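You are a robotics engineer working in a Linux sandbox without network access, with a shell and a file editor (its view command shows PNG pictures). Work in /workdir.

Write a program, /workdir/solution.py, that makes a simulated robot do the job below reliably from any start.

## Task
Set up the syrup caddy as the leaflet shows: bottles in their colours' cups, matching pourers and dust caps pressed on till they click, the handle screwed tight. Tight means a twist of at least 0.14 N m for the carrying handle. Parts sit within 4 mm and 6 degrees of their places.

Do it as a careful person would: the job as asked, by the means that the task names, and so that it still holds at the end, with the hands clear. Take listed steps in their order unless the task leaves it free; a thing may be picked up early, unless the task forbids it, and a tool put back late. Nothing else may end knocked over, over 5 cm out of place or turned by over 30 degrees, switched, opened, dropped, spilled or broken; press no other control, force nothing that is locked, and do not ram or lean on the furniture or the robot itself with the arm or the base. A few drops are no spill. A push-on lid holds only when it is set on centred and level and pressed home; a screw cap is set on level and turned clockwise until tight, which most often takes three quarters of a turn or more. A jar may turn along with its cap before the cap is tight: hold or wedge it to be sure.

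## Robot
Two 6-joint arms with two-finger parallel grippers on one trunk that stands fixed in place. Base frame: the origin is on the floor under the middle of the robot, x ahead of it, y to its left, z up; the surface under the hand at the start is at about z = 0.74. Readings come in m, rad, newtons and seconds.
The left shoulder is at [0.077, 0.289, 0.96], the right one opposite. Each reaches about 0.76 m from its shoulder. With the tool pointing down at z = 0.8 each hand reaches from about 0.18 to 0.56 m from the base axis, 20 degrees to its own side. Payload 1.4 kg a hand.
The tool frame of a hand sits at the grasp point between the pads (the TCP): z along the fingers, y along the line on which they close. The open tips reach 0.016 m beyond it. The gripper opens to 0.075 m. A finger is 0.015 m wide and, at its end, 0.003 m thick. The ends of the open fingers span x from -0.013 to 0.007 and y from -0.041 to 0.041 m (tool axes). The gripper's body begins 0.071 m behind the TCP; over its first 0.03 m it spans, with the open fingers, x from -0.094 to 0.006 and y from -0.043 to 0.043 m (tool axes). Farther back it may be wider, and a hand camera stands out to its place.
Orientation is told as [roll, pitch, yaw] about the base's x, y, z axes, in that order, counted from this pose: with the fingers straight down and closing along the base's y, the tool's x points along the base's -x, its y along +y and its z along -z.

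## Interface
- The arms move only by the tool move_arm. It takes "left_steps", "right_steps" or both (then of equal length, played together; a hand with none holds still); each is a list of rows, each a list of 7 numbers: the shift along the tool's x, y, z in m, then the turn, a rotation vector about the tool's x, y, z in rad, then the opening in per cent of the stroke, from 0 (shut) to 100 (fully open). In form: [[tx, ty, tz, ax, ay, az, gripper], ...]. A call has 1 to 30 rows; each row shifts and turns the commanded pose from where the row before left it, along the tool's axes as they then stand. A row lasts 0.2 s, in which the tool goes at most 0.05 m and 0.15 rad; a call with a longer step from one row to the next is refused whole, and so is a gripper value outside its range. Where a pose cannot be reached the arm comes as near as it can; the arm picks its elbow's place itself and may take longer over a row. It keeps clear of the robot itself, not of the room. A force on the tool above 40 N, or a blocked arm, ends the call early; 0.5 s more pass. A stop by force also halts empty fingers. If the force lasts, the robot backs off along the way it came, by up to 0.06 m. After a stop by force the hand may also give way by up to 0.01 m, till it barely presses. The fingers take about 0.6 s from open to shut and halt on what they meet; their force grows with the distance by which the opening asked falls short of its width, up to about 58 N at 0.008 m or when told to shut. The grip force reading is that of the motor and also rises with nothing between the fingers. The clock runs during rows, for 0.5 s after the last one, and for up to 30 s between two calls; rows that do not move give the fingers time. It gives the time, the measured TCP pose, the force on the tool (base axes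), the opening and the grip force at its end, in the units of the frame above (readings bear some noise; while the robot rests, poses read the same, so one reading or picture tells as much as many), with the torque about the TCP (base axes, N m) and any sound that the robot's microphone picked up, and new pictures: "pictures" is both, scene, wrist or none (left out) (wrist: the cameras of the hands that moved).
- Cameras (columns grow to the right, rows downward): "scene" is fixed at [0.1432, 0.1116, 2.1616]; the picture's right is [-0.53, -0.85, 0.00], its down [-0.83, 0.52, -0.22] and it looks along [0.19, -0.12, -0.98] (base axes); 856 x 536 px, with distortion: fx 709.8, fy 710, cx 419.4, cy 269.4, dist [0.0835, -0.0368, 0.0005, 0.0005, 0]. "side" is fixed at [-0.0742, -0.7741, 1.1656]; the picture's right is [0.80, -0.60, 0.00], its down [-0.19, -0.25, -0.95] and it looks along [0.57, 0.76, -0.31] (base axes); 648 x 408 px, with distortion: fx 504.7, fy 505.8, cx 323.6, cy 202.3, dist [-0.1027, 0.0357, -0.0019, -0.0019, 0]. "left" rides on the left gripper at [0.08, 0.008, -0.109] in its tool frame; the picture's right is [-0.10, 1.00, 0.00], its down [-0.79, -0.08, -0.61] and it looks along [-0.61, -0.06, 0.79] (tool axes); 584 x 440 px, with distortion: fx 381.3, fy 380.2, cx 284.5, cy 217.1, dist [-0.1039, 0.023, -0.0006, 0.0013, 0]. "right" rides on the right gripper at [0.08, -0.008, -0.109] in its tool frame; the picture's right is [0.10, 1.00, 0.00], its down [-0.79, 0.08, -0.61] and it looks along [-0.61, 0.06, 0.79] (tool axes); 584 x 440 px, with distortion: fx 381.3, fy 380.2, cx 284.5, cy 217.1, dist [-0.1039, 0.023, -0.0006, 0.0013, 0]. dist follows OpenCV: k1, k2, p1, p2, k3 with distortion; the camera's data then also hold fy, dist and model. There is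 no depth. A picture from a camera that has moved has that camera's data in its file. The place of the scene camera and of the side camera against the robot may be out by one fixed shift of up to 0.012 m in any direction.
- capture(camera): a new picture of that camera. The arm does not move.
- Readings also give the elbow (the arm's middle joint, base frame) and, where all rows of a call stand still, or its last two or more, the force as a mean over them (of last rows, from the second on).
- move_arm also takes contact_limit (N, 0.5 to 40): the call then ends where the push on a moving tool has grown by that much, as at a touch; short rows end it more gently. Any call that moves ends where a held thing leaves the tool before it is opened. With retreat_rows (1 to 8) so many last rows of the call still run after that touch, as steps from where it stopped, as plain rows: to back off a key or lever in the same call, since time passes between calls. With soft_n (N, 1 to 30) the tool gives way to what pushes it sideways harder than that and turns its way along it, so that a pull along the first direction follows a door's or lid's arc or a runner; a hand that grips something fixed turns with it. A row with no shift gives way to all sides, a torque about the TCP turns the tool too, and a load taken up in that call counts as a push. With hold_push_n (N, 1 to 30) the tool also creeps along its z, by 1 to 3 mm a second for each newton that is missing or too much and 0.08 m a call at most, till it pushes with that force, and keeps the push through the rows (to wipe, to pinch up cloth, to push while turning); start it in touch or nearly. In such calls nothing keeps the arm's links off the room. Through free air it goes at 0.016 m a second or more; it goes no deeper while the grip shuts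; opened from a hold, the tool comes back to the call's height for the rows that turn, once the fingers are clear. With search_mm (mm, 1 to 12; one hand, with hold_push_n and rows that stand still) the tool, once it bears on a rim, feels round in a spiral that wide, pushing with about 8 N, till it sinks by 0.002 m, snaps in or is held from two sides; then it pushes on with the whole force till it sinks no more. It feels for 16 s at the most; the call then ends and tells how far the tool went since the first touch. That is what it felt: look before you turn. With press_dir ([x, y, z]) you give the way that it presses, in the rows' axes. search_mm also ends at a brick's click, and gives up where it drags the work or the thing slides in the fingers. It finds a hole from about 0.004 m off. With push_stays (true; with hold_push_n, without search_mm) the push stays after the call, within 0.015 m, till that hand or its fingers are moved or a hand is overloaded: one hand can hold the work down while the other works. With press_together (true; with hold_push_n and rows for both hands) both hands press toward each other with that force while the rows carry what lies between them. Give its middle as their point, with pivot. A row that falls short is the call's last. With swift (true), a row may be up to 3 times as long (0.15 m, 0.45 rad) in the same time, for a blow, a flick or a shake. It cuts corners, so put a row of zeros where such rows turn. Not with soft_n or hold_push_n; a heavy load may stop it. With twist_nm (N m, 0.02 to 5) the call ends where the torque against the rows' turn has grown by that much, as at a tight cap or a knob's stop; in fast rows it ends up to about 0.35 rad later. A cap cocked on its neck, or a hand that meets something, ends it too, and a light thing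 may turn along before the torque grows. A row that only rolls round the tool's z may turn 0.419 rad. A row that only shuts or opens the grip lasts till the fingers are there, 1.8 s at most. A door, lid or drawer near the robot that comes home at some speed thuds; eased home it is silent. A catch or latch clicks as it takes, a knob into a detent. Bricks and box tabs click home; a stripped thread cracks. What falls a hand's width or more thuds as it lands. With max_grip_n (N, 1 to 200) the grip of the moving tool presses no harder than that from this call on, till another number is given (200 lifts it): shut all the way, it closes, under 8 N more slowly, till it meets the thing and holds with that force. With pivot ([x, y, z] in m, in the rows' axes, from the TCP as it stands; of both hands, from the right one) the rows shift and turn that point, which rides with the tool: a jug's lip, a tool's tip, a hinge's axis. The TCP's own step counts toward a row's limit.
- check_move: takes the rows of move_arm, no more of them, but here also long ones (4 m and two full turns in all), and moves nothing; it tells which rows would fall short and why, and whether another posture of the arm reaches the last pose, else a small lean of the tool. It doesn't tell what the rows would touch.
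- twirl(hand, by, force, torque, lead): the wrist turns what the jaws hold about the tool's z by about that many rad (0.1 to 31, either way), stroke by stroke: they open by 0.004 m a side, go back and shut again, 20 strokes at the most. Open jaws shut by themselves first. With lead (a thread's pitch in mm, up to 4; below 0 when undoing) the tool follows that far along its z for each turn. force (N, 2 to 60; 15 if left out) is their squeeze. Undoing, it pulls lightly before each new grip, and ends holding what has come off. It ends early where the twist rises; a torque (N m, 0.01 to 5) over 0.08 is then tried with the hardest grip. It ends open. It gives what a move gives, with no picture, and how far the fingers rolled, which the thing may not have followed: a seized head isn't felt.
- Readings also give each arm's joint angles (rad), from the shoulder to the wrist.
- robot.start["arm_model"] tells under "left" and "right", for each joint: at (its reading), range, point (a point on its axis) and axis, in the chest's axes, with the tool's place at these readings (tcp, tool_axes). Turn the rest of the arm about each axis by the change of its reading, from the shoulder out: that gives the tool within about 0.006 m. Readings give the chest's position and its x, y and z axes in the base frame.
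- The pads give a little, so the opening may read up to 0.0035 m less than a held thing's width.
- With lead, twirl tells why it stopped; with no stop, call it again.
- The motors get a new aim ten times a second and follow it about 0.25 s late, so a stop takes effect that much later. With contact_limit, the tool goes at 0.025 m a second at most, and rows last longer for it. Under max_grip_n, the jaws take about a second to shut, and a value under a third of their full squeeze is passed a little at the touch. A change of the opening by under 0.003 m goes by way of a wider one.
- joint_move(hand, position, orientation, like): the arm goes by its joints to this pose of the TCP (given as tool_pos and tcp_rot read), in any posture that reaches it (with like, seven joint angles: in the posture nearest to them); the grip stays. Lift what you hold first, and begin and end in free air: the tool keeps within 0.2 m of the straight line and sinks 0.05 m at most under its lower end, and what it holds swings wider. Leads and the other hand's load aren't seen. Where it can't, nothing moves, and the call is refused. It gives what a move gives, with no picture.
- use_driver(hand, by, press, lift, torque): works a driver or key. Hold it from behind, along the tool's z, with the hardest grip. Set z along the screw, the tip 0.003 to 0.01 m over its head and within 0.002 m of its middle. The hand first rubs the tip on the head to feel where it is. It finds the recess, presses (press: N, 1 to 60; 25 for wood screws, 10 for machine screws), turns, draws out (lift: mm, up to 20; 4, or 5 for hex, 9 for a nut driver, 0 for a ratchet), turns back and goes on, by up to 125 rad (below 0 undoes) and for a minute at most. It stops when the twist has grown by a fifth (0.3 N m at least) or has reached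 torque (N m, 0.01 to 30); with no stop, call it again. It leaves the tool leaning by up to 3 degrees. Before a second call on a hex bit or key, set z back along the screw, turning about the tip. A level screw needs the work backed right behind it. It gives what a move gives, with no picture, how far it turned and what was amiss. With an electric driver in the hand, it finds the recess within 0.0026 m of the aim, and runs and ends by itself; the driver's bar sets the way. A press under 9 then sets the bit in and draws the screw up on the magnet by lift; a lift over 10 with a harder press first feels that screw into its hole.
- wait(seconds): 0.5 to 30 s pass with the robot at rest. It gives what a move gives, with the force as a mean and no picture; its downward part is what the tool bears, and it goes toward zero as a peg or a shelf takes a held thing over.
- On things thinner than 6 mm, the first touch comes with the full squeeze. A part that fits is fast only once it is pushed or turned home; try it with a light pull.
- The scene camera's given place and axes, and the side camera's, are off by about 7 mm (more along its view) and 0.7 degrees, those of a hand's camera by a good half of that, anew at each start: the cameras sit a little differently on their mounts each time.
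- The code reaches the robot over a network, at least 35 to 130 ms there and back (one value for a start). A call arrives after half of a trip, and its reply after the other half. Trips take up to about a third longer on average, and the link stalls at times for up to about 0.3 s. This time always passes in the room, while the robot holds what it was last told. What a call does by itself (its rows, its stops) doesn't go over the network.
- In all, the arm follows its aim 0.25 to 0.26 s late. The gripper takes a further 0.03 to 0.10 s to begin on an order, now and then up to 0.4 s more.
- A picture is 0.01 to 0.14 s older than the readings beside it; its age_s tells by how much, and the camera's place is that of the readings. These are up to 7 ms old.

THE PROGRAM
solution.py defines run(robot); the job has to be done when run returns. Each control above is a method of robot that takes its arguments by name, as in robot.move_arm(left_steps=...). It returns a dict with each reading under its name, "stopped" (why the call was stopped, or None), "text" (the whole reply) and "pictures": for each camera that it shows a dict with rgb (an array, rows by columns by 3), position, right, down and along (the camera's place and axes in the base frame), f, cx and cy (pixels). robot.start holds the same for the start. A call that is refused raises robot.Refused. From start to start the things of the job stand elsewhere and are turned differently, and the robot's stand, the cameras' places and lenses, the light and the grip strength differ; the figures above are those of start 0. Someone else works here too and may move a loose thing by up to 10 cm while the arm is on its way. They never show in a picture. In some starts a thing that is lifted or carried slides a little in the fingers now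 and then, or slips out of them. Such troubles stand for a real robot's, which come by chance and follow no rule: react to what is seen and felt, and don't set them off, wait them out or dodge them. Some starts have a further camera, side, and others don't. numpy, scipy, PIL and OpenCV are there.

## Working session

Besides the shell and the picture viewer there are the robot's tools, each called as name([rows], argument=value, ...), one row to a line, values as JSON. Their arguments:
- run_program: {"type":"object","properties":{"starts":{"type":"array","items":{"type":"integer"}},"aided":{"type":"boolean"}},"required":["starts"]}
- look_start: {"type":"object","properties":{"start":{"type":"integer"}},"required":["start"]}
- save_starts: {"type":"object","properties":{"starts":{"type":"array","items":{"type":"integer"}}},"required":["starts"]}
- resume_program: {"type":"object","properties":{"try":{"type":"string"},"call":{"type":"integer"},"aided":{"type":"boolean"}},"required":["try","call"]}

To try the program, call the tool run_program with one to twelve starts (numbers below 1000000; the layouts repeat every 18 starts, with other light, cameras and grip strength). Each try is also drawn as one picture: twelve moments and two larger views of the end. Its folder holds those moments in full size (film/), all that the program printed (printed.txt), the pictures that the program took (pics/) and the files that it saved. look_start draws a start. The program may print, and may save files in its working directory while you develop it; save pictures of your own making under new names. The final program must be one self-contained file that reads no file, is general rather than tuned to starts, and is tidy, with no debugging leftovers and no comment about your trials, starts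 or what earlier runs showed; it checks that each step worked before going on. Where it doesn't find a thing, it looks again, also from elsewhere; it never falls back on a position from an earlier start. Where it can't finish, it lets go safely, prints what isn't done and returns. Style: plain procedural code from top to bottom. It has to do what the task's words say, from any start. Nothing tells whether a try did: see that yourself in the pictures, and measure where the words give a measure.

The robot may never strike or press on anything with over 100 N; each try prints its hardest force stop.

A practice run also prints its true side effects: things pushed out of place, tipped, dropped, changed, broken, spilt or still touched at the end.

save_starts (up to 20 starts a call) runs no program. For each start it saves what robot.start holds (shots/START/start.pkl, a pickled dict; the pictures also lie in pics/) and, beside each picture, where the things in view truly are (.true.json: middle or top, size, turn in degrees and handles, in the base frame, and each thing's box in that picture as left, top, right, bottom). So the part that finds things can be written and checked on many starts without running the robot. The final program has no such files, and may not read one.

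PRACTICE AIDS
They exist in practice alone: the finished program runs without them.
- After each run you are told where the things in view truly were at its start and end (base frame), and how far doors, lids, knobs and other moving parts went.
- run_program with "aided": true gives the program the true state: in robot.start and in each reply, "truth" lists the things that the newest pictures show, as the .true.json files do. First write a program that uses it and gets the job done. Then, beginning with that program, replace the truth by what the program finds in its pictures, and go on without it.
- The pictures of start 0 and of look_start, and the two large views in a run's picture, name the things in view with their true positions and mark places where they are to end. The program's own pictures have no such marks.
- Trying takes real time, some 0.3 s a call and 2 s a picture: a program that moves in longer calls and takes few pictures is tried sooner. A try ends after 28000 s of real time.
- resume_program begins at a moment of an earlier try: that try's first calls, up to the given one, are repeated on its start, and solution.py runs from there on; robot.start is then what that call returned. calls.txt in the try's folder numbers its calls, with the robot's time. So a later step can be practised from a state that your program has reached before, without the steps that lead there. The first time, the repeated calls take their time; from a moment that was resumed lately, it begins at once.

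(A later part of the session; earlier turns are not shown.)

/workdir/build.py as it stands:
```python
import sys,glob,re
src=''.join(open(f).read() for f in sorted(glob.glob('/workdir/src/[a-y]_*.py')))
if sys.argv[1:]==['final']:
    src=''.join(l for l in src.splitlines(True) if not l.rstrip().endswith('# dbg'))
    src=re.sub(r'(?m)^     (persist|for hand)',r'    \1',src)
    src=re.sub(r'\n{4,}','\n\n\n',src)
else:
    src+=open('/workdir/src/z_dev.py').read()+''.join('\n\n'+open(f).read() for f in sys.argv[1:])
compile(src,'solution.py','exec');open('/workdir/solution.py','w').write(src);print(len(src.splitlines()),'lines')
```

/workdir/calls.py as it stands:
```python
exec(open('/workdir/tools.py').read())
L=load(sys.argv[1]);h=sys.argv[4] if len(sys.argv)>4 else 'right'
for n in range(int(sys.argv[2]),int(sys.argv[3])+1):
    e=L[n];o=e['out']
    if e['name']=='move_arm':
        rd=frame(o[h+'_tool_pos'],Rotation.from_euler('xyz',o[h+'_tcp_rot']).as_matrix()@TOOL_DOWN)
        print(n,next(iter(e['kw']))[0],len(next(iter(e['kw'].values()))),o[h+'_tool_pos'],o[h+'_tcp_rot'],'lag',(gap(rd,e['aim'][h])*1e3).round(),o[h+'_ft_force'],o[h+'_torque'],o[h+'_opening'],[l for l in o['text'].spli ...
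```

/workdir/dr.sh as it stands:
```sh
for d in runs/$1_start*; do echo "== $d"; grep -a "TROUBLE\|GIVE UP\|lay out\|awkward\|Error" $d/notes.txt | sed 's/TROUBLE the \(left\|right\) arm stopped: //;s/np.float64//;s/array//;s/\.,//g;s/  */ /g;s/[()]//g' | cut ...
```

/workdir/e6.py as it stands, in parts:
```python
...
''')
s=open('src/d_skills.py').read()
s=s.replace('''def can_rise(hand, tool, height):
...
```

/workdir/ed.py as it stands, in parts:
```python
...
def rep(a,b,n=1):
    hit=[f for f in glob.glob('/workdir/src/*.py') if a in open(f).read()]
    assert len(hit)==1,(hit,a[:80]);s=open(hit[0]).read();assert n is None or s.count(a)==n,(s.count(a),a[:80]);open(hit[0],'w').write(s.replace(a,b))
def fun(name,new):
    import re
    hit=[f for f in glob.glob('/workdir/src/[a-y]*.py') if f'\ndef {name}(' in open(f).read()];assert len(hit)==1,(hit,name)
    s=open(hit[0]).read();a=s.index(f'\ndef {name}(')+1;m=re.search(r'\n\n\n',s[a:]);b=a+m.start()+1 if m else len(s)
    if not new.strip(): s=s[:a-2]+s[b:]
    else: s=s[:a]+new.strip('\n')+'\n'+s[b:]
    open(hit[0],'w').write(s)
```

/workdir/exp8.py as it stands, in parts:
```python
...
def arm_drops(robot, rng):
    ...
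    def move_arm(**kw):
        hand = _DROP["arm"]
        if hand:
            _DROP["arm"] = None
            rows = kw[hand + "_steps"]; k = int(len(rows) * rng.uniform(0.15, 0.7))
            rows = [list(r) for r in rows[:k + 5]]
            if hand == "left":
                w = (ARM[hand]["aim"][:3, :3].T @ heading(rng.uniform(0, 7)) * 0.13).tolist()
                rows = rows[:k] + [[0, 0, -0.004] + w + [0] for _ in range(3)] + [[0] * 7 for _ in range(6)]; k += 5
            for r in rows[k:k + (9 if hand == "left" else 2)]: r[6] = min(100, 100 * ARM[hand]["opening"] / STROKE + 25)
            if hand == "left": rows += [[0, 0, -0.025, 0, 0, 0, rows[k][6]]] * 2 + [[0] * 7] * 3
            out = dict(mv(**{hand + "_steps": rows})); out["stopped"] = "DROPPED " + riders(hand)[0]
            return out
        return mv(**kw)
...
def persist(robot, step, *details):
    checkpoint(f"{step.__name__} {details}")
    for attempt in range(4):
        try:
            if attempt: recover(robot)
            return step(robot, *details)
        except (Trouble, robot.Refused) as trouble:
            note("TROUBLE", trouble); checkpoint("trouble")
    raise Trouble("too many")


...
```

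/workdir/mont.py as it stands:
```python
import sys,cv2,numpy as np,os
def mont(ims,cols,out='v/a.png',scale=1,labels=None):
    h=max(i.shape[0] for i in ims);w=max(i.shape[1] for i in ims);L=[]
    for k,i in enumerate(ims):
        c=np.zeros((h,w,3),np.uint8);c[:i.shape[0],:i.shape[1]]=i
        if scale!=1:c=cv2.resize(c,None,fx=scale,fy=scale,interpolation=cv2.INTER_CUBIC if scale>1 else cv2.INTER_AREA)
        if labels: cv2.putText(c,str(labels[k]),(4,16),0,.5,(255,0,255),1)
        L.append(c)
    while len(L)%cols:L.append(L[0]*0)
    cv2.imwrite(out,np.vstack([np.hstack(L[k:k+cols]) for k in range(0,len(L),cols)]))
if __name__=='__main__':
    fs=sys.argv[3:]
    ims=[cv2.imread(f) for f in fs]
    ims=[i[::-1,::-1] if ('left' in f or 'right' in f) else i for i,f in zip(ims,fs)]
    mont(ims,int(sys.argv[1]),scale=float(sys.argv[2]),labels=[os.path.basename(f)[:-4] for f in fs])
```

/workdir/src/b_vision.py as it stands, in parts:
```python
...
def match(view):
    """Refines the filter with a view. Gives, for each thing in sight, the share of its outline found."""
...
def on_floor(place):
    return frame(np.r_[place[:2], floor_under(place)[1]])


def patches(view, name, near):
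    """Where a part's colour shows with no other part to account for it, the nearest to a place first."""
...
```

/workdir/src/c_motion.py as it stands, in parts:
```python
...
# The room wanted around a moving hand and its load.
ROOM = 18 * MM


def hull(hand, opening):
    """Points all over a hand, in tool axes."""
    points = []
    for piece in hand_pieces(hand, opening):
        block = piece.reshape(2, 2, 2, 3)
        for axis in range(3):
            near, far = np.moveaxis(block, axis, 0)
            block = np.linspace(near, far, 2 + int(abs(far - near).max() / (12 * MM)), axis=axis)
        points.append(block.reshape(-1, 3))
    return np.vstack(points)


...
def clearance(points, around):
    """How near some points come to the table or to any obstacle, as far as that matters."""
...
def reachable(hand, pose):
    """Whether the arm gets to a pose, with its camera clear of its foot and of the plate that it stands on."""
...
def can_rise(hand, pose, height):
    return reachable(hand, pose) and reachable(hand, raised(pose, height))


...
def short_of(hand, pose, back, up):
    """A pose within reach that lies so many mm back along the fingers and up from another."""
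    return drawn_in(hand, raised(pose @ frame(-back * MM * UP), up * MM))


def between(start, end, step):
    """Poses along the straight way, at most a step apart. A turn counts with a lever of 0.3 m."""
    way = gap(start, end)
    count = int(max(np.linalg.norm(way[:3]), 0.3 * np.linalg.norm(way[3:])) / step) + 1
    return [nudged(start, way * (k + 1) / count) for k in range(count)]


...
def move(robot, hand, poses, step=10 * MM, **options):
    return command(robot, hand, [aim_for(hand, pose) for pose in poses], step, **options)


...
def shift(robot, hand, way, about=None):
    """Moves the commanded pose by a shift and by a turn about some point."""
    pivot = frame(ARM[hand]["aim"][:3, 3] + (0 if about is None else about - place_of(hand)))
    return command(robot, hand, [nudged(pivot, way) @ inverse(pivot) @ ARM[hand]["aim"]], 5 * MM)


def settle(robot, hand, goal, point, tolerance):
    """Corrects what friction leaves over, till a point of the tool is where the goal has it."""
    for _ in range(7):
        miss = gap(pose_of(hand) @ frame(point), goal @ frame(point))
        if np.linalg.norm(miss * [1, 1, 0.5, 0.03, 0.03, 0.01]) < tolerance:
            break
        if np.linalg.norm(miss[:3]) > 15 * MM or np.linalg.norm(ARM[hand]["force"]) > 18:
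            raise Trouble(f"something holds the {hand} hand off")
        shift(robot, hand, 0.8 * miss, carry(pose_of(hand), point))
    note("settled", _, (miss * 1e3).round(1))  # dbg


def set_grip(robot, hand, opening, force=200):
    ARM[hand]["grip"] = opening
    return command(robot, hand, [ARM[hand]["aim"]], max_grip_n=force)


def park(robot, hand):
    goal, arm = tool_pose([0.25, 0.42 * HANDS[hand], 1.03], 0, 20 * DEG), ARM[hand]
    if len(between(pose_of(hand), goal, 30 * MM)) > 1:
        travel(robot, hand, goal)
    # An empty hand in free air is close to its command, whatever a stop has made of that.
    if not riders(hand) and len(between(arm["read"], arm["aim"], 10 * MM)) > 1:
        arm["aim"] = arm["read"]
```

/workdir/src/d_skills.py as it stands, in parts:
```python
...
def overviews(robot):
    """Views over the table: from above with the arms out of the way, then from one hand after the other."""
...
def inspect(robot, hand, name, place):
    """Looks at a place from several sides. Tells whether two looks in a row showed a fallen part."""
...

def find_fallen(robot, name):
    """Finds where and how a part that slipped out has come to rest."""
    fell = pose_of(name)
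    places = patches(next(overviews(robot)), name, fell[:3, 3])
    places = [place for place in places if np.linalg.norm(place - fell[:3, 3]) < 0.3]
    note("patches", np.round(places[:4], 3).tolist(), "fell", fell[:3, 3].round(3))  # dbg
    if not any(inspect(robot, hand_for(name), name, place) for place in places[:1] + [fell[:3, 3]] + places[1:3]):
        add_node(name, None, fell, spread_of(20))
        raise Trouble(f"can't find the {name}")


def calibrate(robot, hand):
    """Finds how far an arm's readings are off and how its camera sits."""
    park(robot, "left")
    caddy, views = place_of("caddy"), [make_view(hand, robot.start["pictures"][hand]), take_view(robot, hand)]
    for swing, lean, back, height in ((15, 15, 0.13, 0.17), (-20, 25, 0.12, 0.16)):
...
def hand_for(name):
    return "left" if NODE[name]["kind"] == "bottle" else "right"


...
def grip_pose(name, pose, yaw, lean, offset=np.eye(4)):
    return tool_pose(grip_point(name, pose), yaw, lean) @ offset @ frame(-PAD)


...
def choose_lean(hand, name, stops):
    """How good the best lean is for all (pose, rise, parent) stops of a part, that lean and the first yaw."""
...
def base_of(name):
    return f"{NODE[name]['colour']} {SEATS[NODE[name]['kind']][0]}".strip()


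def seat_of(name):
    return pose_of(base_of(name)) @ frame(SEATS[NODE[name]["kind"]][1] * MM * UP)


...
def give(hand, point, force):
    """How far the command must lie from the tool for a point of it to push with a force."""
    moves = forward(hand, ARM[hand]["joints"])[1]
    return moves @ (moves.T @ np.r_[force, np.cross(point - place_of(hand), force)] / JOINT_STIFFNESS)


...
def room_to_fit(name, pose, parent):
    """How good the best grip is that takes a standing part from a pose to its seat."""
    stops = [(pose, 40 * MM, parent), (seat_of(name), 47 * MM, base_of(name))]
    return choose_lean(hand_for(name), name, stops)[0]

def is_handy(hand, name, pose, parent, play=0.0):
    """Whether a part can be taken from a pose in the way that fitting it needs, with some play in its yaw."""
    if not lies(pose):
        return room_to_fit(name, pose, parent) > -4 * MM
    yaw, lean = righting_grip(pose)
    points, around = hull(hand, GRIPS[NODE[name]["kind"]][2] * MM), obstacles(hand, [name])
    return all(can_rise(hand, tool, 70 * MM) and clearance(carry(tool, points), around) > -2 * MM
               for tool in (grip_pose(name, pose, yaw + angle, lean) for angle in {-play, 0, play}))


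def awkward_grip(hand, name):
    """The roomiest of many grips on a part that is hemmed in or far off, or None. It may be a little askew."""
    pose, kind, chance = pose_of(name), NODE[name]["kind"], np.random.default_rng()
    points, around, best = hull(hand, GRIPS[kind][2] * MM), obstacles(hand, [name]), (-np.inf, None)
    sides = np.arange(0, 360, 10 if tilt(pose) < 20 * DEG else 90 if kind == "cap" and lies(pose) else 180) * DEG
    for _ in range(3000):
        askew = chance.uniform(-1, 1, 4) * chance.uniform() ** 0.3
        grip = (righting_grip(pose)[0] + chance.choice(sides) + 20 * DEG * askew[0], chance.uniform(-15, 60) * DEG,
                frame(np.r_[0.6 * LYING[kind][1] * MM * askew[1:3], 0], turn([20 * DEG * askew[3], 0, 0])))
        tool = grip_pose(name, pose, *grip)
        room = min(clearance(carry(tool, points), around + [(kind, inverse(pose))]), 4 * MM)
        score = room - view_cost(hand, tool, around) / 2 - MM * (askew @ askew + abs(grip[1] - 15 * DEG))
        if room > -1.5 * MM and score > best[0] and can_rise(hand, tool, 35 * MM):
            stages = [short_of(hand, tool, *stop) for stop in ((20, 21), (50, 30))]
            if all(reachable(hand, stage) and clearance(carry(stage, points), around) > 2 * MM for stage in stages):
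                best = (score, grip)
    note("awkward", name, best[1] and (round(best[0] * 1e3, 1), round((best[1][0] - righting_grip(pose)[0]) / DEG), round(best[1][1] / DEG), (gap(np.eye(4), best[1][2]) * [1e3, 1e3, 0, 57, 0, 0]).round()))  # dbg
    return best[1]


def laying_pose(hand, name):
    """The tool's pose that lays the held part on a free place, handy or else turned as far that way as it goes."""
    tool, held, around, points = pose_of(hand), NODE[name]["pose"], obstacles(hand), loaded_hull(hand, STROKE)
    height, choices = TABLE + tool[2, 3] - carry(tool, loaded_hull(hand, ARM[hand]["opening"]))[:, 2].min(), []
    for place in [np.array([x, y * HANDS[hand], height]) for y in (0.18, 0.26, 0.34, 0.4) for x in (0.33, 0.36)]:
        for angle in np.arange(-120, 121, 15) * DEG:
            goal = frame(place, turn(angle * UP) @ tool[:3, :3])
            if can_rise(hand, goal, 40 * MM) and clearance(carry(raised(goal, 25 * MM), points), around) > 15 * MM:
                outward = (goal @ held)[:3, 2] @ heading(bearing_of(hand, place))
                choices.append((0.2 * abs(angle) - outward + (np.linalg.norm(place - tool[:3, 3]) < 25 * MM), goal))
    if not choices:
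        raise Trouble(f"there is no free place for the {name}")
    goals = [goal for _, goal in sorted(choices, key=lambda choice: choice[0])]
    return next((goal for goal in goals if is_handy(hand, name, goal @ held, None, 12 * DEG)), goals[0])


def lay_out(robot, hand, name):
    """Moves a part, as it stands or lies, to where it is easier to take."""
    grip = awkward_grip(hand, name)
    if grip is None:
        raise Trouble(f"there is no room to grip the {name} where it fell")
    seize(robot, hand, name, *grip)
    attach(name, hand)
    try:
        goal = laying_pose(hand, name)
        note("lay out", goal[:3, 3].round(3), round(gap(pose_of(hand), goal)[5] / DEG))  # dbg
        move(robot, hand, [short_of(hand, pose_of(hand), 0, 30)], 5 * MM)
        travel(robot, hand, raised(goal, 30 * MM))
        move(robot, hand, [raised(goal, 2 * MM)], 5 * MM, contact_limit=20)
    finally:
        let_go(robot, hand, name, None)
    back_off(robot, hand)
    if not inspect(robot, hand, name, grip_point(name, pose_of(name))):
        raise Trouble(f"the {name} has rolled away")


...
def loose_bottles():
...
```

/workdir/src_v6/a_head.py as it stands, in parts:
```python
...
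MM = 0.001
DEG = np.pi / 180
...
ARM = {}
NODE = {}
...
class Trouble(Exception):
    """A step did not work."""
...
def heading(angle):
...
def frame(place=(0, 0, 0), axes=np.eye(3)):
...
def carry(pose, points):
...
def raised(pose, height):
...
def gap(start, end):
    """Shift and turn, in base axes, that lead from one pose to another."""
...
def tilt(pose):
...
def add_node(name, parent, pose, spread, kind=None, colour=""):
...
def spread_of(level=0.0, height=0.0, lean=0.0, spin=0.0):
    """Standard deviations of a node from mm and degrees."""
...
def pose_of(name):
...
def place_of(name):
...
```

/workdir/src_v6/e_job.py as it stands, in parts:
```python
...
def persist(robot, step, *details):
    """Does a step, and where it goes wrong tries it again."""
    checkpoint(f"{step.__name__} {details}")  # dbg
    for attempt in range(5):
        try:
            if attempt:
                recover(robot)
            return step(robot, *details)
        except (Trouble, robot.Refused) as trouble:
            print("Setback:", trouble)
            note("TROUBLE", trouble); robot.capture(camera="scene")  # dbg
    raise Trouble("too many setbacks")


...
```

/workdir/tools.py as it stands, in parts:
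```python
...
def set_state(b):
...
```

```bash
cd /workdir && cp -r src src_v7 && cat ed.py && python3 - <<'EOF'
from ed import *
rep('''ROOM = 18 * MM

''','''ROOM = 18 * MM
# The arc that the wrist's motor sweeps behind a hand, in tool axes.
WRIST = np.array([[-43, 0, z] - 68 * heading(angle * DEG)
                  for z in (-138, -165, -195) for angle in range(-48, 49, 12)]) * MM

''')
rep('''    """Points all over a hand, in tool axes."""
    points = []
''','''    """Points all over a hand, in tool axes."""
    points = [WRIST]
''')
fun('settle','''def settle(robot, hand, goal, point, tolerance):
    """Corrects what friction leaves over, till a point of the tool is where the goal has it.

    Where the tool comes to rest on something, it stays just above that.
    """
    goal = goal @ frame(point)
    for _ in range(7):
        now = pose_of(hand) @ frame(point)
        if ARM[hand]["force"][2] > 6:
            goal[2, 3] = max(goal[2, 3], now[2, 3] + MM)
            shift(robot, hand, give(hand, now[:3, 3], ARM[hand]["force"]))
        miss = gap(now, goal)
        if np.linalg.norm(miss * [1, 1, 0.5, 0.03, 0.03, 0.01]) < tolerance:
            break
        if np.linalg.norm(miss[:3]) > 15 * MM or np.linalg.norm(ARM[hand]["force"]) > 18:
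            raise Trouble(f"something holds the {hand} hand off")
        shift(robot, hand, 0.8 * miss, now[:3, 3])
    note("settled", _, (miss * 1e3).round(1), ARM[hand]["force"])  # dbg
''')
rep('''        return room_to_fit(name, pose, parent) > -4 * MM''','''        return tilt(pose) < 15 * DEG and room_to_fit(name, pose, parent) > -4 * MM''')
rep('''            if can_rise(hand, goal, 40 * MM) and clearance(carry(raised(goal, 25 * MM), points), around) > 15 * MM:
''','''            if can_leave(hand, goal) and clearance(carry(raised(goal, 25 * MM), points), around) > 15 * MM:
''')
rep('''def between(start, end, step):''','''def can_leave(hand, pose):
    """Whether the arm gets to a pose, and from it both upward and back along the fingers."""
    return can_rise(hand, pose, 35 * MM) and reachable(hand, short_of(hand, pose, 50, 30))


def between(start, end, step):''')
rep('''    return all(can_rise(hand, tool, 70 * MM) and clearance(carry(tool, points), around) > -2 * MM
               for tool in (grip_pose(name, pose, yaw + angle, lean) for angle in {-play, 0, play}))''',
'''    tools = [grip_pose(name, pose, yaw + angle, lean) for angle in {-play, 0, play}]
    return all(can_leave(hand, tool) and can_rise(hand, tool, 70 * MM)
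               and clearance(carry(tool, points), around) > -2 * MM
               and clearance(carry(short_of(hand, tool, 50, 30), points), around) > 2 * MM for tool in tools)''')
rep('''        if room > -1.5 * MM and score > best[0] and can_rise(hand, tool, 35 * MM):
            stages = [short_of(hand, tool, *stop) for stop in ((20, 21), (50, 30))]
            if all(reachable(hand, stage) and clearance(carry(stage, points), around) > 2 * MM for stage in stages):''',
'''        if room > -1.5 * MM and score > best[0] and can_leave(hand, tool):
            stages = [short_of(hand, tool, *stop) for stop in ((20, 21), (50, 30))]
            if all(clearance(carry(stage, points), around) > 2 * MM for stage in stages):''')
EOF
ls -d runs/021_* runs/018_* | tr '\n' ' '; cat > t41.py <<'EOF'
exec(open('/workdir/tools.py').read())
import re
def note(*a): pass
W=WRIST.copy()
d=sys.argv[1];out=[]
for l in open(d+'/notes.txt',errors='ignore'):
    m=re.match(r"(\d+) CHECKPOINT (fit|screw_handle|fit_next_bottle) \((?:'(.*)',)?\)",l)
    if not m: continue
    set_state(open(f'{d}/cp_{m[1]}.bin','rb').read())
    names=[m[3]] if m[2]=='fit' else ['handle'] if m[2]=='screw_handle' else loose_bottles()[:1]
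    for name in names:
        r=[]
        for WRIST in (W[:0],W):
            st=[(pose_of(name),(105 if name=='handle' else 40)*MM,NODE[name]['parent']),(seat_of(name),(100 if name=='handle' else 45)*MM,base_of(name))]
            s,le,y=choose_lean(hand_for(name),name,st);r.append((round(s*1e3),round(le/DEG),round(y/DEG)) if le else None)
        if r[0]!=r[1]: out.append((name,r))
print(d,out)
EOF
nproc; ls -d runs/021_start* runs/018_start* | xargs -P 8 -n 1 python3 t41.py
```

```text
import glob
def rep(a,b,n=1):
    hit=[f for f in glob.glob('/workdir/src/*.py') if a in open(f).read()]
    assert len(hit)==1,(hit,a[:80]);s=open(hit[0]).read();assert n is None or s.count(a)==n,(s.count(a),a[:80]);open(hit[0],'w').write(s.replace(a,b))
def fun(name,new):
    import re
    hit=[f for f in glob.glob('/workdir/src/[a-y]*.py') if f'\ndef {name}(' in open(f).read()];assert len(hit)==1,(hit,name)
    s=open(hit[0]).read();a=s.index(f'\ndef {name}(')+1;m=re.search(r'\n\n\n',s[a:]);b=a+m.start()+1 if m else len(s)
    if not new.strip(): s=s[:a-2]+s[b:]
    else: s=s[:a]+new.strip('\n')+'\n'+s[b:]
    open(hit[0],'w').write(s)
runs/018_start28 runs/018_start32 runs/018_start36 runs/018_start40 runs/018_start41 runs/018_start42 runs/018_start43 runs/018_start44 runs/021_start45 runs/021_start46 runs/021_start47 runs/021_start48 runs/021_start49 runs/021_start50 runs/021_start51 runs/021_start52 runs/021_start53 runs/021_start54 runs/021_start55 runs/021_start56 2
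runs/018_start44 [('red cap', [(15, 20, 22), (14, 35, -14)])]
runs/018_start41 [('red cap', [(15, 20, 16), (14, 20, 28)])]
runs/018_start32 []
runs/018_start43 []
runs/018_start36 []
runs/018_start28 [('red cap', [(7, 25, 19), (7, 25, 37)])]
runs/018_start40 []
runs/018_start42 []Traceback (most recent call last):
  File "/workdir/t41.py", line 6, in <module>
    for l in open(d+'/notes.txt',errors='ignore'):
             ~~~~^^^^^^^^^^^^^^^^^^^^^^^^^^^^^^^^
FileNotFoundError: [Errno 2] No such file or directory: 'runs/021_start45/notes.txt'
Traceback (most recent call last):
  File "/workdir/t41.py", line 6, in <module>
    for l in open(d+'/notes.txt',errors='ignore'):
             ~~~~^^^^^^^^^^^^^^^^^^^^^^^^^^^^^^^^
FileNotFoundError: [Errno 2] No such file or directory: 'runs/021_start46/notes.txt'
Traceback (most recent call last):
  File "/workdir/t41.py", line 6, in <module>
    for l in open(d+'/notes.txt',errors='ignore'):
             ~~~~^^^^^^^^^^^^^^^^^^^^^^^^^^^^^^^^
FileNotFoundError: [Errno 2] No such file or directory: 'runs/021_start47/notes.txt'
Traceback (most recent call last):
  File "/workdir/t41.py", line 6, in <module>
    for l in open(d+'/notes.txt',errors='ignore'):
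             ~~~~^^^^^^^^^^^^^^^^^^^^^^^^^^^^^^^^
FileNotFoundError: [Errno 2] No such file or directory: 'runs/021_start48/notes.txt'
Traceback (most recent call last):
  File "/workdir/t41.py", line 6, in <module>
    for l in open(d+'/notes.txt',errors='ignore'):
             ~~~~^^^^^^^^^^^^^^^^^^^^^^^^^^^^^^^^
FileNotFoundError: [Errno 2] No such file or directory: 'runs/021_start49/notes.txt'
Traceback (most recent call last):
  File "/workdir/t41.py", line 6, in <module>
    for l in open(d+'/notes.txt',errors='ignore'):
             ~~~~^^^^^^^^^^^^^^^^^^^^^^^^^^^^^^^^
FileNotFoundError: [Errno 2] No such file or directory: 'runs/021_start50/notes.txt'
Traceback (most recent call last):
  File "/workdir/t41.py", line 6, in <module>
    for l in open(d+'/notes.txt',errors='ignore'):
             ~~~~^^^^^^^^^^^^^^^^^^^^^^^^^^^^^^^^
FileNotFoundError: [Errno 2] No such file or directory: 'runs/021_start51/notes.txt'
Traceback (most recent call last):
  File "/workdir/t41.py", line 6, in <module>
    for l in open(d+'/notes.txt',errors='ignore'):
             ~~~~^^^^^^^^^^^^^^^^^^^^^^^^^^^^^^^^
FileNotFoundError: [Errno 2] No such file or directory: 'runs/021_start52/notes.txt'
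Traceback (most recent call last):
  File "/workdir/t41.py", line 6, in <module>
    for l in open(d+'/notes.txt',errors='ignore'):
             ~~~~^^^^^^^^^^^^^^^^^^^^^^^^^^^^^^^^
FileNotFoundError: [Errno 2] No such file or directory: 'runs/021_start53/notes.txt'
Traceback (most recent call last):
  File "/workdir/t41.py", line 6, in <module>
    for l in open(d+'/notes.txt',errors='ignore'):
             ~~~~^^^^^^^^^^^^^^^^^^^^^^^^^^^^^^^^
FileNotFoundError: [Errno 2] No such file or directory: 'runs/021_start54/notes.txt'
Traceback (most recent call last):
  File "/workdir/t41.py", line 6, in <module>
    for l in open(d+'/notes.txt',errors='ignore'):
             ~~~~^^^^^^^^^^^^^^^^^^^^^^^^^^^^^^^^
FileNotFoundError: [Errno 2] No such file or directory: 'runs/021_start55/notes.txt'
Traceback (most recent call last):
  File "/workdir/t41.py", line 6, in <module>
    for l in open(d+'/notes.txt',errors='ignore'):
             ~~~~^^^^^^^^^^^^^^^^^^^^^^^^^^^^^^^^
FileNotFoundError: [Errno 2] No such file or directory: 'runs/021_start56/notes.txt'
```

```bash
cd /workdir && awk '$1>=316 && $1<=337' runs/028_start1/notes.txt | grep -av "look\|way\|CHECK" | cut -c1-260; awk '$1>=866 && $1<=887' runs/028_start5/notes.txt | grep -av "look\|way\|CHECK" | cut -c1-200;  awk '$1>=940 && $1<=1000' runs/028_start5/notes.txt | grep -av "look\|CHECK\|lower" | cut -c1-200 | head -20; python3 calls.py 028_start5 938 943
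```

```text
316    !! None ['heard: thud']
316 TROUBLE the right arm stopped: DROPPED blue pourer
323 again caddy 0.73 [-3. -3. -0. -0. -0. 35.]
323 again rack 1.47 [-0. -4. -0.  0.  0. -0.]
325 patches [] fell [ 0.44  -0.039  0.762]
328 resting blue pourer 0 0
328    TRUTH blue pourer true [ 235 -253  752] tilt 93 est-true [248.5  45.8  33. ] est tilt 0.9
331 resting blue pourer 17 0
331    TRUTH blue pourer true [ 235 -253  752] tilt 93 est-true [211.4 101.8  27.4] est tilt 7.9
334 resting blue pourer 0 15
334    TRUTH blue pourer true [ 235 -253  752] tilt 93 est-true [201.7 225.2 152.1] est tilt 9.8
337 resting blue pourer 0 0
337    TRUTH blue pourer true [ 235 -253  752] tilt 93 est-true [248.5  45.8  33. ] est tilt 1.1
337 TROUBLE can't find the blue pourer
866    !! None ['heard: thud']
866 TROUBLE the right arm stopped: DROPPED blue cap
873 again caddy 0.54 [-2. -0. -0.  0.  0. -0.]
873 again rack 1.72 [-2.  1.  0.  0.  0.  0.]
875 patches [] fell [0.467 0.046 0.762]
878 resting blue cap 0 22
878    TRUTH blue cap true [ 899 -264  748] tilt 89 est-true [-470.5  275.9  184.9] est tilt 7.1
881 resting blue cap 0 21
881    TRUTH blue cap true [ 899 -264  748] tilt 89 est-true [-492.   295.3  188.5] est tilt 9.0
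884 resting blue cap 0 19
884    TRUTH blue cap true [ 899 -264  748] tilt 89 est-true [-448.7  261.5  185.8] est tilt 8.4
887 resting blue cap 0 23
887    TRUTH blue cap true [ 899 -264  748] tilt 89 est-true [-470.2  276.3  184.7] est tilt 7.1
887 TROUBLE can't find the blue cap
940    !! None ['heard: thud']
940 TROUBLE the right arm stopped: DROPPED red cap
942 TROUBLE out of the right arm's reach
943 way left 0 [[0.25, 0.42, 1.03]]
944 way right 0 [[0.25, -0.42, 1.03]]
947 again caddy 0.53 [-3. -1.  0.  0.  0. -0.]
947 again rack 1.52 [-3.  0.  0.  0.  0.  0.]
949 patches [[0.421, -0.35, 0.76]] fell [ 0.391 -0.278  0.74 ]
949 way right 0 [[0.406, -0.348, 0.82]]
952 resting red cap 3 0 76 60 60 41 15 21 19 24 19 19 19 66 69 68 68 35 19 19 19 23 17 21 22 58 61 36 40 62 31 27 52 23 13 24 23 19 19 25 21 13 34 65 24 57 69 40 33 27 22 22 21 14 23 19 19 15 19 18 32
952    TRUTH red cap true [ 406 -363  752] tilt 0 est-true [16.3 12.7  0.1] est tilt 0.9
952 way right 0 [[0.409, -0.34, 0.82]]
955    TRUTH red cap true [ 406 -363  752] tilt 0 est-true [15.9 12.6  0.4] est tilt 0.2
955 lean red cap (20, -8, 5)
955 way left 0 [[0.298, 0.166, 0.89]]
956 lean red cap (20, -8, 5)
956 way right 0 [[0.404, -0.348, 0.839]]
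959    TRUTH red cap true [ 406 -363  752] tilt 0 est-true [15.9 12.5  0.4] est tilt 0.2
959 jump red cap 25 1.3
962    TRUTH red cap true [ 406 -363  752] tilt 0 est-true [16.  12.5  0.4] est tilt 0.3
940 r 13 [0.3774, -0.2902, 1.0486] [0.039, -0.278, 0.349] lag [-36. 287. -80. -24. -10. 435.] [1.2, 0.0, 0.5] [0.03, -0.01, -0.04] 0.0 ['heard: thud']
942 r 2 [0.377, -0.2902, 1.0481] [0.037, -0.275, 0.347] lag [ 0.  0.  0.  3. -2.  3.] [0.5, -0.1, 1.3] [0.0, -0.01, 0.01] 0.0353 []
```

```bash
cd /workdir && python3 - <<'EOF'
from ed import *
fun('find_fallen','''def find_fallen(robot, name):
    """Finds where and how a part that slipped out has come to rest."""
    hand, fell, tried = hand_for(name), place_of(name), []
    for view in overviews(robot):
        places = [place for place in patches(view, name, fell) if np.linalg.norm(place - fell) < 0.4]
        note("patches", np.round(places[:4], 3).tolist(), "fell", fell.round(3))  # dbg
        for place in places[:1] + [fell] + places[1:3]:
            if all(np.linalg.norm(place - other) > 50 * MM for other in tried):
                tried.append(place)
                if inspect(robot, hand, name, place):
                    return
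                add_node(name, None, on_floor(fell), spread_of(20))
                park(robot, hand)
    raise Trouble(f"can't find the {name}")
''')
rep('''def set_grip(robot''','''def ease_up(robot, hand):
    """Raises a hand a little, unless the arm can go no higher."""
    goal = short_of(hand, pose_of(hand), 0, 30)
    if reachable(hand, goal):
        move(robot, hand, [goal], 5 * MM)


def set_grip(robot''')
import re
for f in ('src/d_skills.py','src/e_job.py'):
    s=open(f).read();print(s.count("move(robot, hand, [short_of(hand, pose_of(hand), 0, 30)], 5 * MM)"))
    open(f,'w').write(s.replace("move(robot, hand, [short_of(hand, pose_of(hand), 0, 30)], 5 * MM)","ease_up(robot, hand)"))
s=open('exp8.py').read()
s=s.replace("k = int(len(rows) * rng.uniform(0.15, 0.7))","k = min(14, int(len(rows) * rng.uniform(0.05, 0.95)))")
s=s.replace("for attempt in range(4):","for attempt in range(5):")
open('exp8.py','w').write(s)
EOF
python3 build.py exp8.py && python3 -c "import solution"
```

```text
1
2
2119 lines
```

run_program(starts=[1,5,13,16], aided=true)

```text
start 1: the program ran to its end; ended at 1372 s after 983 calls; force stops 0; side effects: none; picture: runs/029_start1/film.png
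truly, at the start (base frame, m): syrup caddy base middle [0.595, 0.023, 0.762], turned -87.0 degrees; red syrup bottle middle [0.491, 0.352, 0.801], turned -67.0 degrees; green syrup bottle middle [0.633, 0.294, 0.801], turned -87.0 degrees; yellow syrup bottle middle [0.364, 0.298, 0.801], turned -105.0 degrees; blue syrup bottle middle [0.562, 0.254, 0.801], turned -120.0 degrees; purple syrup bottle middle [0.684, 0.4, 0.801], turned -58.0 degrees; red pourer middle [0.491, -0.253, 0.785], turned -97.0 degrees; red dust cap middle [0.428, -0.351, 0.782], turned -97.0 degrees; green pourer middle [0.478, -0.357, 0.785], turned -97.0 degrees; green dust cap middle [0.447, -0.196, 0.782], turned -97.0 degrees; yellow pourer middle [0.503, -0.15, 0.785], turned -97.0 degrees; yellow dust cap middle [0.435, -0.299, 0.782], turned -97.0 degrees; blue pourer middle [0.497, -0.202, 0.785], turned -97.0 degrees; blue dust cap middle [0.454, -0.144, 0.782], turned -97.0 degrees; purple pourer middle [0.484, -0.305, 0.785], turned -97.0 degrees; purple dust cap middle [0.441, -0.247, 0.782], turned -97.0 degrees
truly, at the end (base frame, m): syrup caddy base middle [0.431, 0.012, 0.762], turned -86.0 degrees; red syrup bottle middle [0.364, 0.008, 0.823], turned -119.0 degrees; green syrup bottle middle [0.414, -0.054, 0.823], turned -110.0 degrees; yellow syrup bottle middle [0.489, -0.025, 0.823], turned -140.0 degrees; blue syrup bottle middle [0.485, 0.055, 0.823], turned -144.0 degrees; purple syrup bottle middle [0.407, 0.075, 0.823], turned -143.0 degrees; red pourer middle [0.364, 0.008, 0.899], turned -57.0 degrees; red dust cap middle [0.428, -0.351, 0.782], turned -97.0 degrees; green pourer middle [0.414, -0.054, 0.899], turned 102.0 degrees; green dust cap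 middle [0.414, -0.054, 0.928], turned -137.0 degrees; yellow pourer middle [0.489, -0.025, 0.899], turned 11.0 degrees; yellow dust cap middle [0.489, -0.025, 0.928], turned -64.0 degrees; blue pourer middle [0.314, -0.09, 0.752], turned -102.0 degrees; blue dust cap middle [0.454, -0.144, 0.782], turned -97.0 degrees; purple pourer middle [0.407, 0.075, 0.899], turned 5.0 degrees; purple dust cap middle [0.441, -0.247, 0.782], turned -97.0 degrees

start 5: the program ran to its end; ended at 1764 s after 1317 calls; force stops 0; side effects: none; picture: runs/029_start5/film.png
truly, at the start (base frame, m): syrup caddy base middle [0.542, 0.047, 0.762], turned -96.0 degrees; red syrup bottle middle [0.393, 0.229, 0.801], turned -104.0 degrees; green syrup bottle middle [0.648, 0.262, 0.801], turned -74.0 degrees; yellow syrup bottle middle [0.498, 0.463, 0.801], turned -76.0 degrees; blue syrup bottle middle [0.566, 0.218, 0.801], turned -73.0 degrees; purple syrup bottle middle [0.561, 0.347, 0.801], turned -118.0 degrees; red pourer middle [0.521, -0.279, 0.785], turned -99.0 degrees; red dust cap middle [0.455, -0.373, 0.782], turned -99.0 degrees; green pourer middle [0.504, -0.381, 0.785], turned -99.0 degrees; green dust cap middle [0.48, -0.219, 0.782], turned -99.0 degrees; yellow pourer middle [0.538, -0.176, 0.785], turned -99.0 degrees; yellow dust cap middle [0.463, -0.322, 0.782], turned -99.0 degrees; blue pourer middle [0.529, -0.227, 0.785], turned -99.0 degrees; blue dust cap middle [0.488, -0.168, 0.782], turned -99.0 degrees; purple pourer middle [0.512, -0.33, 0.785], turned -99.0 degrees; purple dust cap middle [0.471, -0.27, 0.782], turned -99.0 degrees
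truly, at the end (base frame, m): syrup caddy base middle [0.4, 0.003, 0.762], turned -92.0 degrees; red syrup bottle middle [0.333, 0.006, 0.823], turned -82.0 degrees; green syrup bottle middle [0.379, -0.061, 0.823], turned 23.0 degrees; yellow syrup bottle middle [0.454, -0.038, 0.823], turned -135.0 degrees; blue syrup bottle middle [0.458, 0.041, 0.823], turned -104.0 degrees; purple syrup bottle middle [1.027, 0.645, 0.761], turned 47.0 degrees; red pourer middle [0.333, 0.006, 0.899], turned -51.0 degrees; red dust cap middle [0.333, 0.006, 0.928], turned -42.0 degrees; green pourer middle [0.379, -0.061, 0.899], turned 29.0 degrees; green dust cap middle [0.48, -0.219, 0.782], turned -99.0 degrees; yellow pourer middle [0.454, -0.038, 0.899], turned -10.0 degrees; yellow dust cap middle [0.454, -0.038, 0.928], turned 125.0 degrees; blue pourer middle [0.458, 0.041, 0.899], turned -58.0 degrees; blue dust cap middle [0.469, 0.002, 0.774], turned -60.0 degrees; purple pourer middle [0.512, -0.33, 0.785], turned -99.0 degrees; purple dust cap middle [0.472, -0.271, 0.782], turned -99.0 degrees

start 13: the program ran to its end; ended at 1457 s after 1083 calls; force stops 0; side effects: none; picture: runs/029_start13/film.png
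truly, at the start (base frame, m): syrup caddy base middle [0.585, 0.06, 0.762], turned -101.0 degrees; red syrup bottle middle [0.494, 0.316, 0.801], turned -53.0 degrees; green syrup bottle middle [0.609, 0.296, 0.801], turned -64.0 degrees; yellow syrup bottle middle [0.448, 0.47, 0.801], turned -81.0 degrees; blue syrup bottle middle [0.513, 0.23, 0.801], turned -79.0 degrees; purple syrup bottle middle [0.552, 0.413, 0.801], turned -65.0 degrees; red pourer middle [0.563, -0.285, 0.785], turned -107.0 degrees; red dust cap middle [0.485, -0.37, 0.782], turned -107.0 degrees; green pourer middle [0.533, -0.384, 0.785], turned -107.0 degrees; green dust cap middle [0.531, -0.22, 0.782], turned -107.0 degrees; yellow pourer middle [0.594, -0.185, 0.785], turned -107.0 degrees; yellow dust cap middle [0.5, -0.32, 0.782], turned -107.0 degrees; blue pourer middle [0.578, -0.235, 0.785], turned -107.0 degrees; blue dust cap middle [0.546, -0.171, 0.782], turned -107.0 degrees; purple pourer middle [0.548, -0.335, 0.785], turned -107.0 degrees; purple dust cap middle [0.515, -0.27, 0.782], turned -107.0 degrees
truly, at the end (base frame, m): syrup caddy base middle [0.42, -0.001, 0.762], turned -102.0 degrees; red syrup bottle middle [0.353, 0.012, 0.823], turned -110.0 degrees; green syrup bottle middle [0.386, -0.061, 0.823], turned -103.0 degrees; yellow syrup bottle middle [0.466, -0.051, 0.823], turned -147.0 degrees; blue syrup bottle middle [0.482, 0.028, 0.823], turned -127.0 degrees; purple syrup bottle middle [0.413, 0.067, 0.823], turned -110.0 degrees; red pourer middle [0.353, 0.012, 0.899], turned -115.0 degrees; red dust cap middle [0.353, 0.012, 0.928], turned 138.0 degrees; green pourer middle [0.386, -0.061, 0.899], turned -108.0 degrees; green dust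 cap middle [0.386, -0.061, 0.928], turned -2.0 degrees; yellow pourer middle [0.466, -0.051, 0.899], turned -53.0 degrees; yellow dust cap middle [0.5, -0.32, 0.782], turned -107.0 degrees; blue pourer middle [0.482, 0.028, 0.899], turned -61.0 degrees; blue dust cap middle [0.546, -0.171, 0.782], turned -107.0 degrees; purple pourer middle [0.413, 0.067, 0.899], turned -3.0 degrees; purple dust cap middle [0.413, 0.067, 0.928], turned -46.0 degrees

start 16: the program ran to its end; ended at 491 s after 337 calls; force stops 0; side effects: none; picture: runs/029_start16/film.png
truly, at the start (base frame, m): syrup caddy base middle [0.532, -0.041, 0.762], turned -73.0 degrees; red syrup bottle middle [0.393, 0.152, 0.801], turned -103.0 degrees; green syrup bottle middle [0.601, 0.187, 0.801], turned -76.0 degrees; yellow syrup bottle middle [0.467, 0.353, 0.801], turned -68.0 degrees; blue syrup bottle middle [0.528, 0.136, 0.801], turned -71.0 degrees; purple syrup bottle middle [0.582, 0.302, 0.801], turned -53.0 degrees; red pourer middle [0.492, -0.34, 0.785], turned -84.0 degrees; red dust cap middle [0.453, -0.449, 0.782], turned -84.0 degrees; green pourer middle [0.503, -0.443, 0.785], turned -84.0 degrees; green dust cap middle [0.437, -0.293, 0.782], turned -84.0 degrees; yellow pourer middle [0.481, -0.236, 0.785], turned -84.0 degrees; yellow dust cap middle [0.447, -0.397, 0.782], turned -84.0 degrees; blue pourer middle [0.486, -0.288, 0.785], turned -84.0 degrees; blue dust cap middle [0.431, -0.242, 0.782], turned -84.0 degrees; purple pourer middle [0.497, -0.392, 0.785], turned -84.0 degrees; purple dust cap middle [0.442, -0.345, 0.782], turned -84.0 degrees
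truly, at the end (base frame, m): syrup caddy base middle [0.415, 0.004, 0.762], turned -74.0 degrees; red syrup bottle middle [0.351, -0.015, 0.823], turned -86.0 degrees; green syrup bottle middle [0.336, 0.222, 0.762], turned 66.0 degrees; yellow syrup bottle middle [0.48, -0.02, 0.823], turned -110.0 degrees; blue syrup bottle middle [0.458, 0.057, 0.823], turned -77.0 degrees; purple syrup bottle middle [0.582, 0.302, 0.801], turned -53.0 degrees; red pourer middle [0.492, -0.34, 0.785], turned -84.0 degrees; red dust cap middle [0.453, -0.449, 0.782], turned -84.0 degrees; green pourer middle [0.503, -0.443, 0.785], turned -84.0 degrees; green dust cap middle [0.437, -0.293, 0.782], turned -84.0 degrees; yellow pourer middle [0.481, -0.236, 0.785], turned -84.0 degrees; yellow dust cap middle [0.447, -0.397, 0.782], turned -84.0 degrees; blue pourer middle [0.486, -0.288, 0.785], turned -84.0 degrees; blue dust cap middle [0.431, -0.242, 0.782], turned -84.0 degrees; purple pourer middle [0.497, -0.392, 0.785], turned -84.0 degrees; purple dust cap middle [0.442, -0.345, 0.782], turned -84.0 degrees
and} arm stopped: {reply['stopped'] or 'out of reach'}")
<run_path>.Trouble: the left arm stopped: DROPPED green bottle
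```

```bash
cd /workdir; bash dr.sh 029; tail -30 runs/029_start16/notes.txt | cut -c1-200
```

```text
== runs/029_start1
100 DROPPED green bottle|142 TROUBLE something holds the left hand off|244 DROPPED purple bottle|258 awkward purple bottle 3.9, 69, 13, [-3 0 0 -3 0 0.]|317 DROPPED blue pourer|333 out of reach|347 out of reach|361 out of reach|375 out of reach|375 GIVE UP ['blue pourer']|446 DROPPED yellow pourer|461 awkward yellow pourer -0.9, -16, 11, [ -3 6 0 -16 0 0.]|476 lay out [ 0.33 -0.4 0.764] -30|604 DROPPED green pourer|651 awkward green pourer 3.9, 181, 16, [ 1 -0 0 -2 0 0.]|663 lay out [ 0.36 -0.18 0.762] 0|675 awkward green pourer 3.9, 182, 15, [ 1 -1 0 -2 0 0.]|687 lay out [ 0.33 -0.26 0.763] 0|693 out of reach|778 DROPPED yellow cap|865 DROPPED green cap|880 awkward green cap 3.9, -4, 15, [ 0 -0 0 1 0 0.]|891 lay out [ 0.33 -0.18 0.766] -15|903 awkward green cap 2.3, 2, 3, [-1 -0 0 -1 0 0.]|914 lay out [ 0.33 -0.4 0.759] -105|
== runs/029_start13
108 DROPPED blue bottle|122 awkward blue bottle 4.0, 90, 14, [1 1 0 2 0 0.]|279 DROPPED red bottle|293 awkward red bottle 3.9, 49, 12, [-1 0 0 1 0 0.]|453 DROPPED yellow pourer|468 awkward yellow pourer 3.8, -3, 25, [ 0 -1 0 -2 0 0.]|479 lay out [ 0.36 -0.26 0.781] 0|491 awkward yellow pourer 3.9, 0, 11, [-1 -0 0 5 0 0.]|502 lay out [ 0.33 -0.26 0.763] 30|586 DROPPED red pourer|670 DROPPED green pourer|685 awkward green pourer 3.9, 0, 15, [-1 0 0 -3 0 0.]|696 lay out [ 0.33 -0.26 0.763] -30|777 DROPPED purple cap|861 DROPPED red cap|876 awkward red cap 3.2, 176, -13, [ 1 -1 0 0 0 0.]|888 lay out [ 0.33 -0.4 0.759] 105|979 DROPPED green cap|994 awkward green cap 2.3, 172, 49, [-4 1 0 -4 0 0.]|1005 lay out [ 0.33 -0.34 0.762] 90|
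== runs/029_start16
111 DROPPED green bottle|125 awkward green bottle 2.8, 172, 44, [ 5 2 0 -2 0 0.]|125 awkward green bottle 3.3, 177, 45, [5 3 0 3 0 0.]|134 TROUBLE the green bottle is not where it was|147 awkward green bottle 3.1, 186, 44, [3 3 0 9 0 0.]|147 awkward green bottle 2.9, 179, 41, [ 4 6 0 -10 0 0.]|156 TROUBLE the green bottle is not where it was|169 awkward green bottle 3.0, 188, 44, [0 5 0 8 0 0.]|169 awkward green bottle 2.0, 178, 44, [ 1 7 0 -11 0 0.]|178 TROUBLE the green bottle is not where it was|191 awkward green bottle 2.4, 189, 45, [-1 4 0 11 0 0.]|191 awkward green bottle 2.5, 192, 42, [3 6 0 4 0 0.]|200 TROUBLE the green bottle is not where it was|200 GIVE UP ['green bottle']|304 stopped in row 5 left hand: the held thing left the tool; the commanded pose is now th|324 TROUBLE the green bottle has shifted in the fingers|328 TROUBLE there is no room to set the green bottle down|332 TROUBLE there is no room to set the green bottle down|336 TROUBLE there is no room to set the green bottle down|336 GIVE UP []|
== runs/029_start5
101 DROPPED green bottle|115 awkward green bottle 3.9, 183, 16, [ 1 -2 0 -4 0 0.]|115 awkward green bottle 3.7, 183, 4, [-1 -3 0 -4 0 0.]|127 lay out [0.33 0.4 0.774] -75|279 TROUBLE the red bottle is not where it was|286 TROUBLE the red bottle is not where it was|298 awkward red bottle 3.9, 180, 12, [-1 1 0 -4 0 0.]|405 DROPPED purple bottle|444 TROUBLE can't find the purple bottle|480 TROUBLE can't find the purple bottle|516 TROUBLE can't find the purple bottle|552 TROUBLE can't find the purple bottle|552 GIVE UP ['purple bottle']|623 DROPPED yellow pourer|638 awkward yellow pourer 3.9, -3, 20, [-1 -1 0 1 0 0.]|649 lay out [ 0.33 -0.18 0.764] -45|782 DROPPED green pourer|813 TROUBLE the green pourer is not where it was|823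 TROUBLE the green pourer is not where it was|833 TROUBLE the green pourer is not where it was|847 awkward green pourer 3.8, 181, 21, [ 1 1 0 -1 0 0.]|859 lay out [ 0.36 -0.18 0.763] 0|871 awkward green pourer 4.0, 179, 15, [1 0 0 0 0 0.]|882 lay out [ 0.36 -0.4 0.763] -30|967 DROPPED blue cap|1007 TROUBLE can't find the blue cap|1043 TROUBLE can't find the blue cap|1079 TROUBLE can't find the blue cap|1115 TROUBLE can't find the blue cap|1115 GIVE UP ['blue cap']|1136 DROPPED yellow cap|1151 awkward yellow cap 2.6, 6, 46, [-4 1 0 0 0 0.]|1163 lay out [ 0.33 -0.26 0.761] 30|1252 DROPPED red cap|
    raise Trouble("too many")
<run_path>.Trouble: too many

During handling of the above exception, another exception occurred:

Traceback (most recent call last):
  File "solution.py", line 2041, in run
    globals().get("experiment", _run)(robot)
    ~~~~~~~~~~~~~~~~~~~~~~~~~~~~~~~~~^^^^^^^
  File "solution.py", line 2091, in experiment
    except Trouble: give_up(robot, [n for n in things() if NODE[n].get("fallen")])
                    ~~~~~~~^^^^^^^^^^^^^^^^^^^^^^^^^^^^^^^^^^^^^^^^^^^^^^^^^^^^^^^
  File "solution.py", line 2117, in give_up
    park(robot, hand); set_grip(robot, hand, STROKE); add_node(n, "rack", frame([0, 1, 0]), spread_of(1))
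    ~~~~^^^^^^^^^^^^^
  File "solution.py", line 1136, in park
    travel(robot, hand, goal)
    ~~~~~~^^^^^^^^^^^^^^^^^^^
  File "solution.py", line 2056, in travel
    return _travel(robot, hand, goal)
  File "solution.py", line 1092, in travel
    move(robot, hand, plan_way(hand, goal), 25 * MM if riders(hand) else 40 * MM)
    ~~~~^^^^^^^^^^^^^^^^^^^^^^^^^^^^^^^^^^^^^^^^^^^^^^^^^^^^^^^^^^^^^^^^^^^^^^^^^
  File "solution.py", line 1088, in move
    return command(robot, hand, [aim_for(hand, pose) for pose in poses], step, **options)
  File "solution.py", line 1075, in command
    raise Trouble(f"the {hand} arm stopped: {reply['stopped'] or 'out of reach'}")
<run_path>.Trouble: the left arm stopped: DROPPED green bottle

337 END real 492 s cpu 92 s
```

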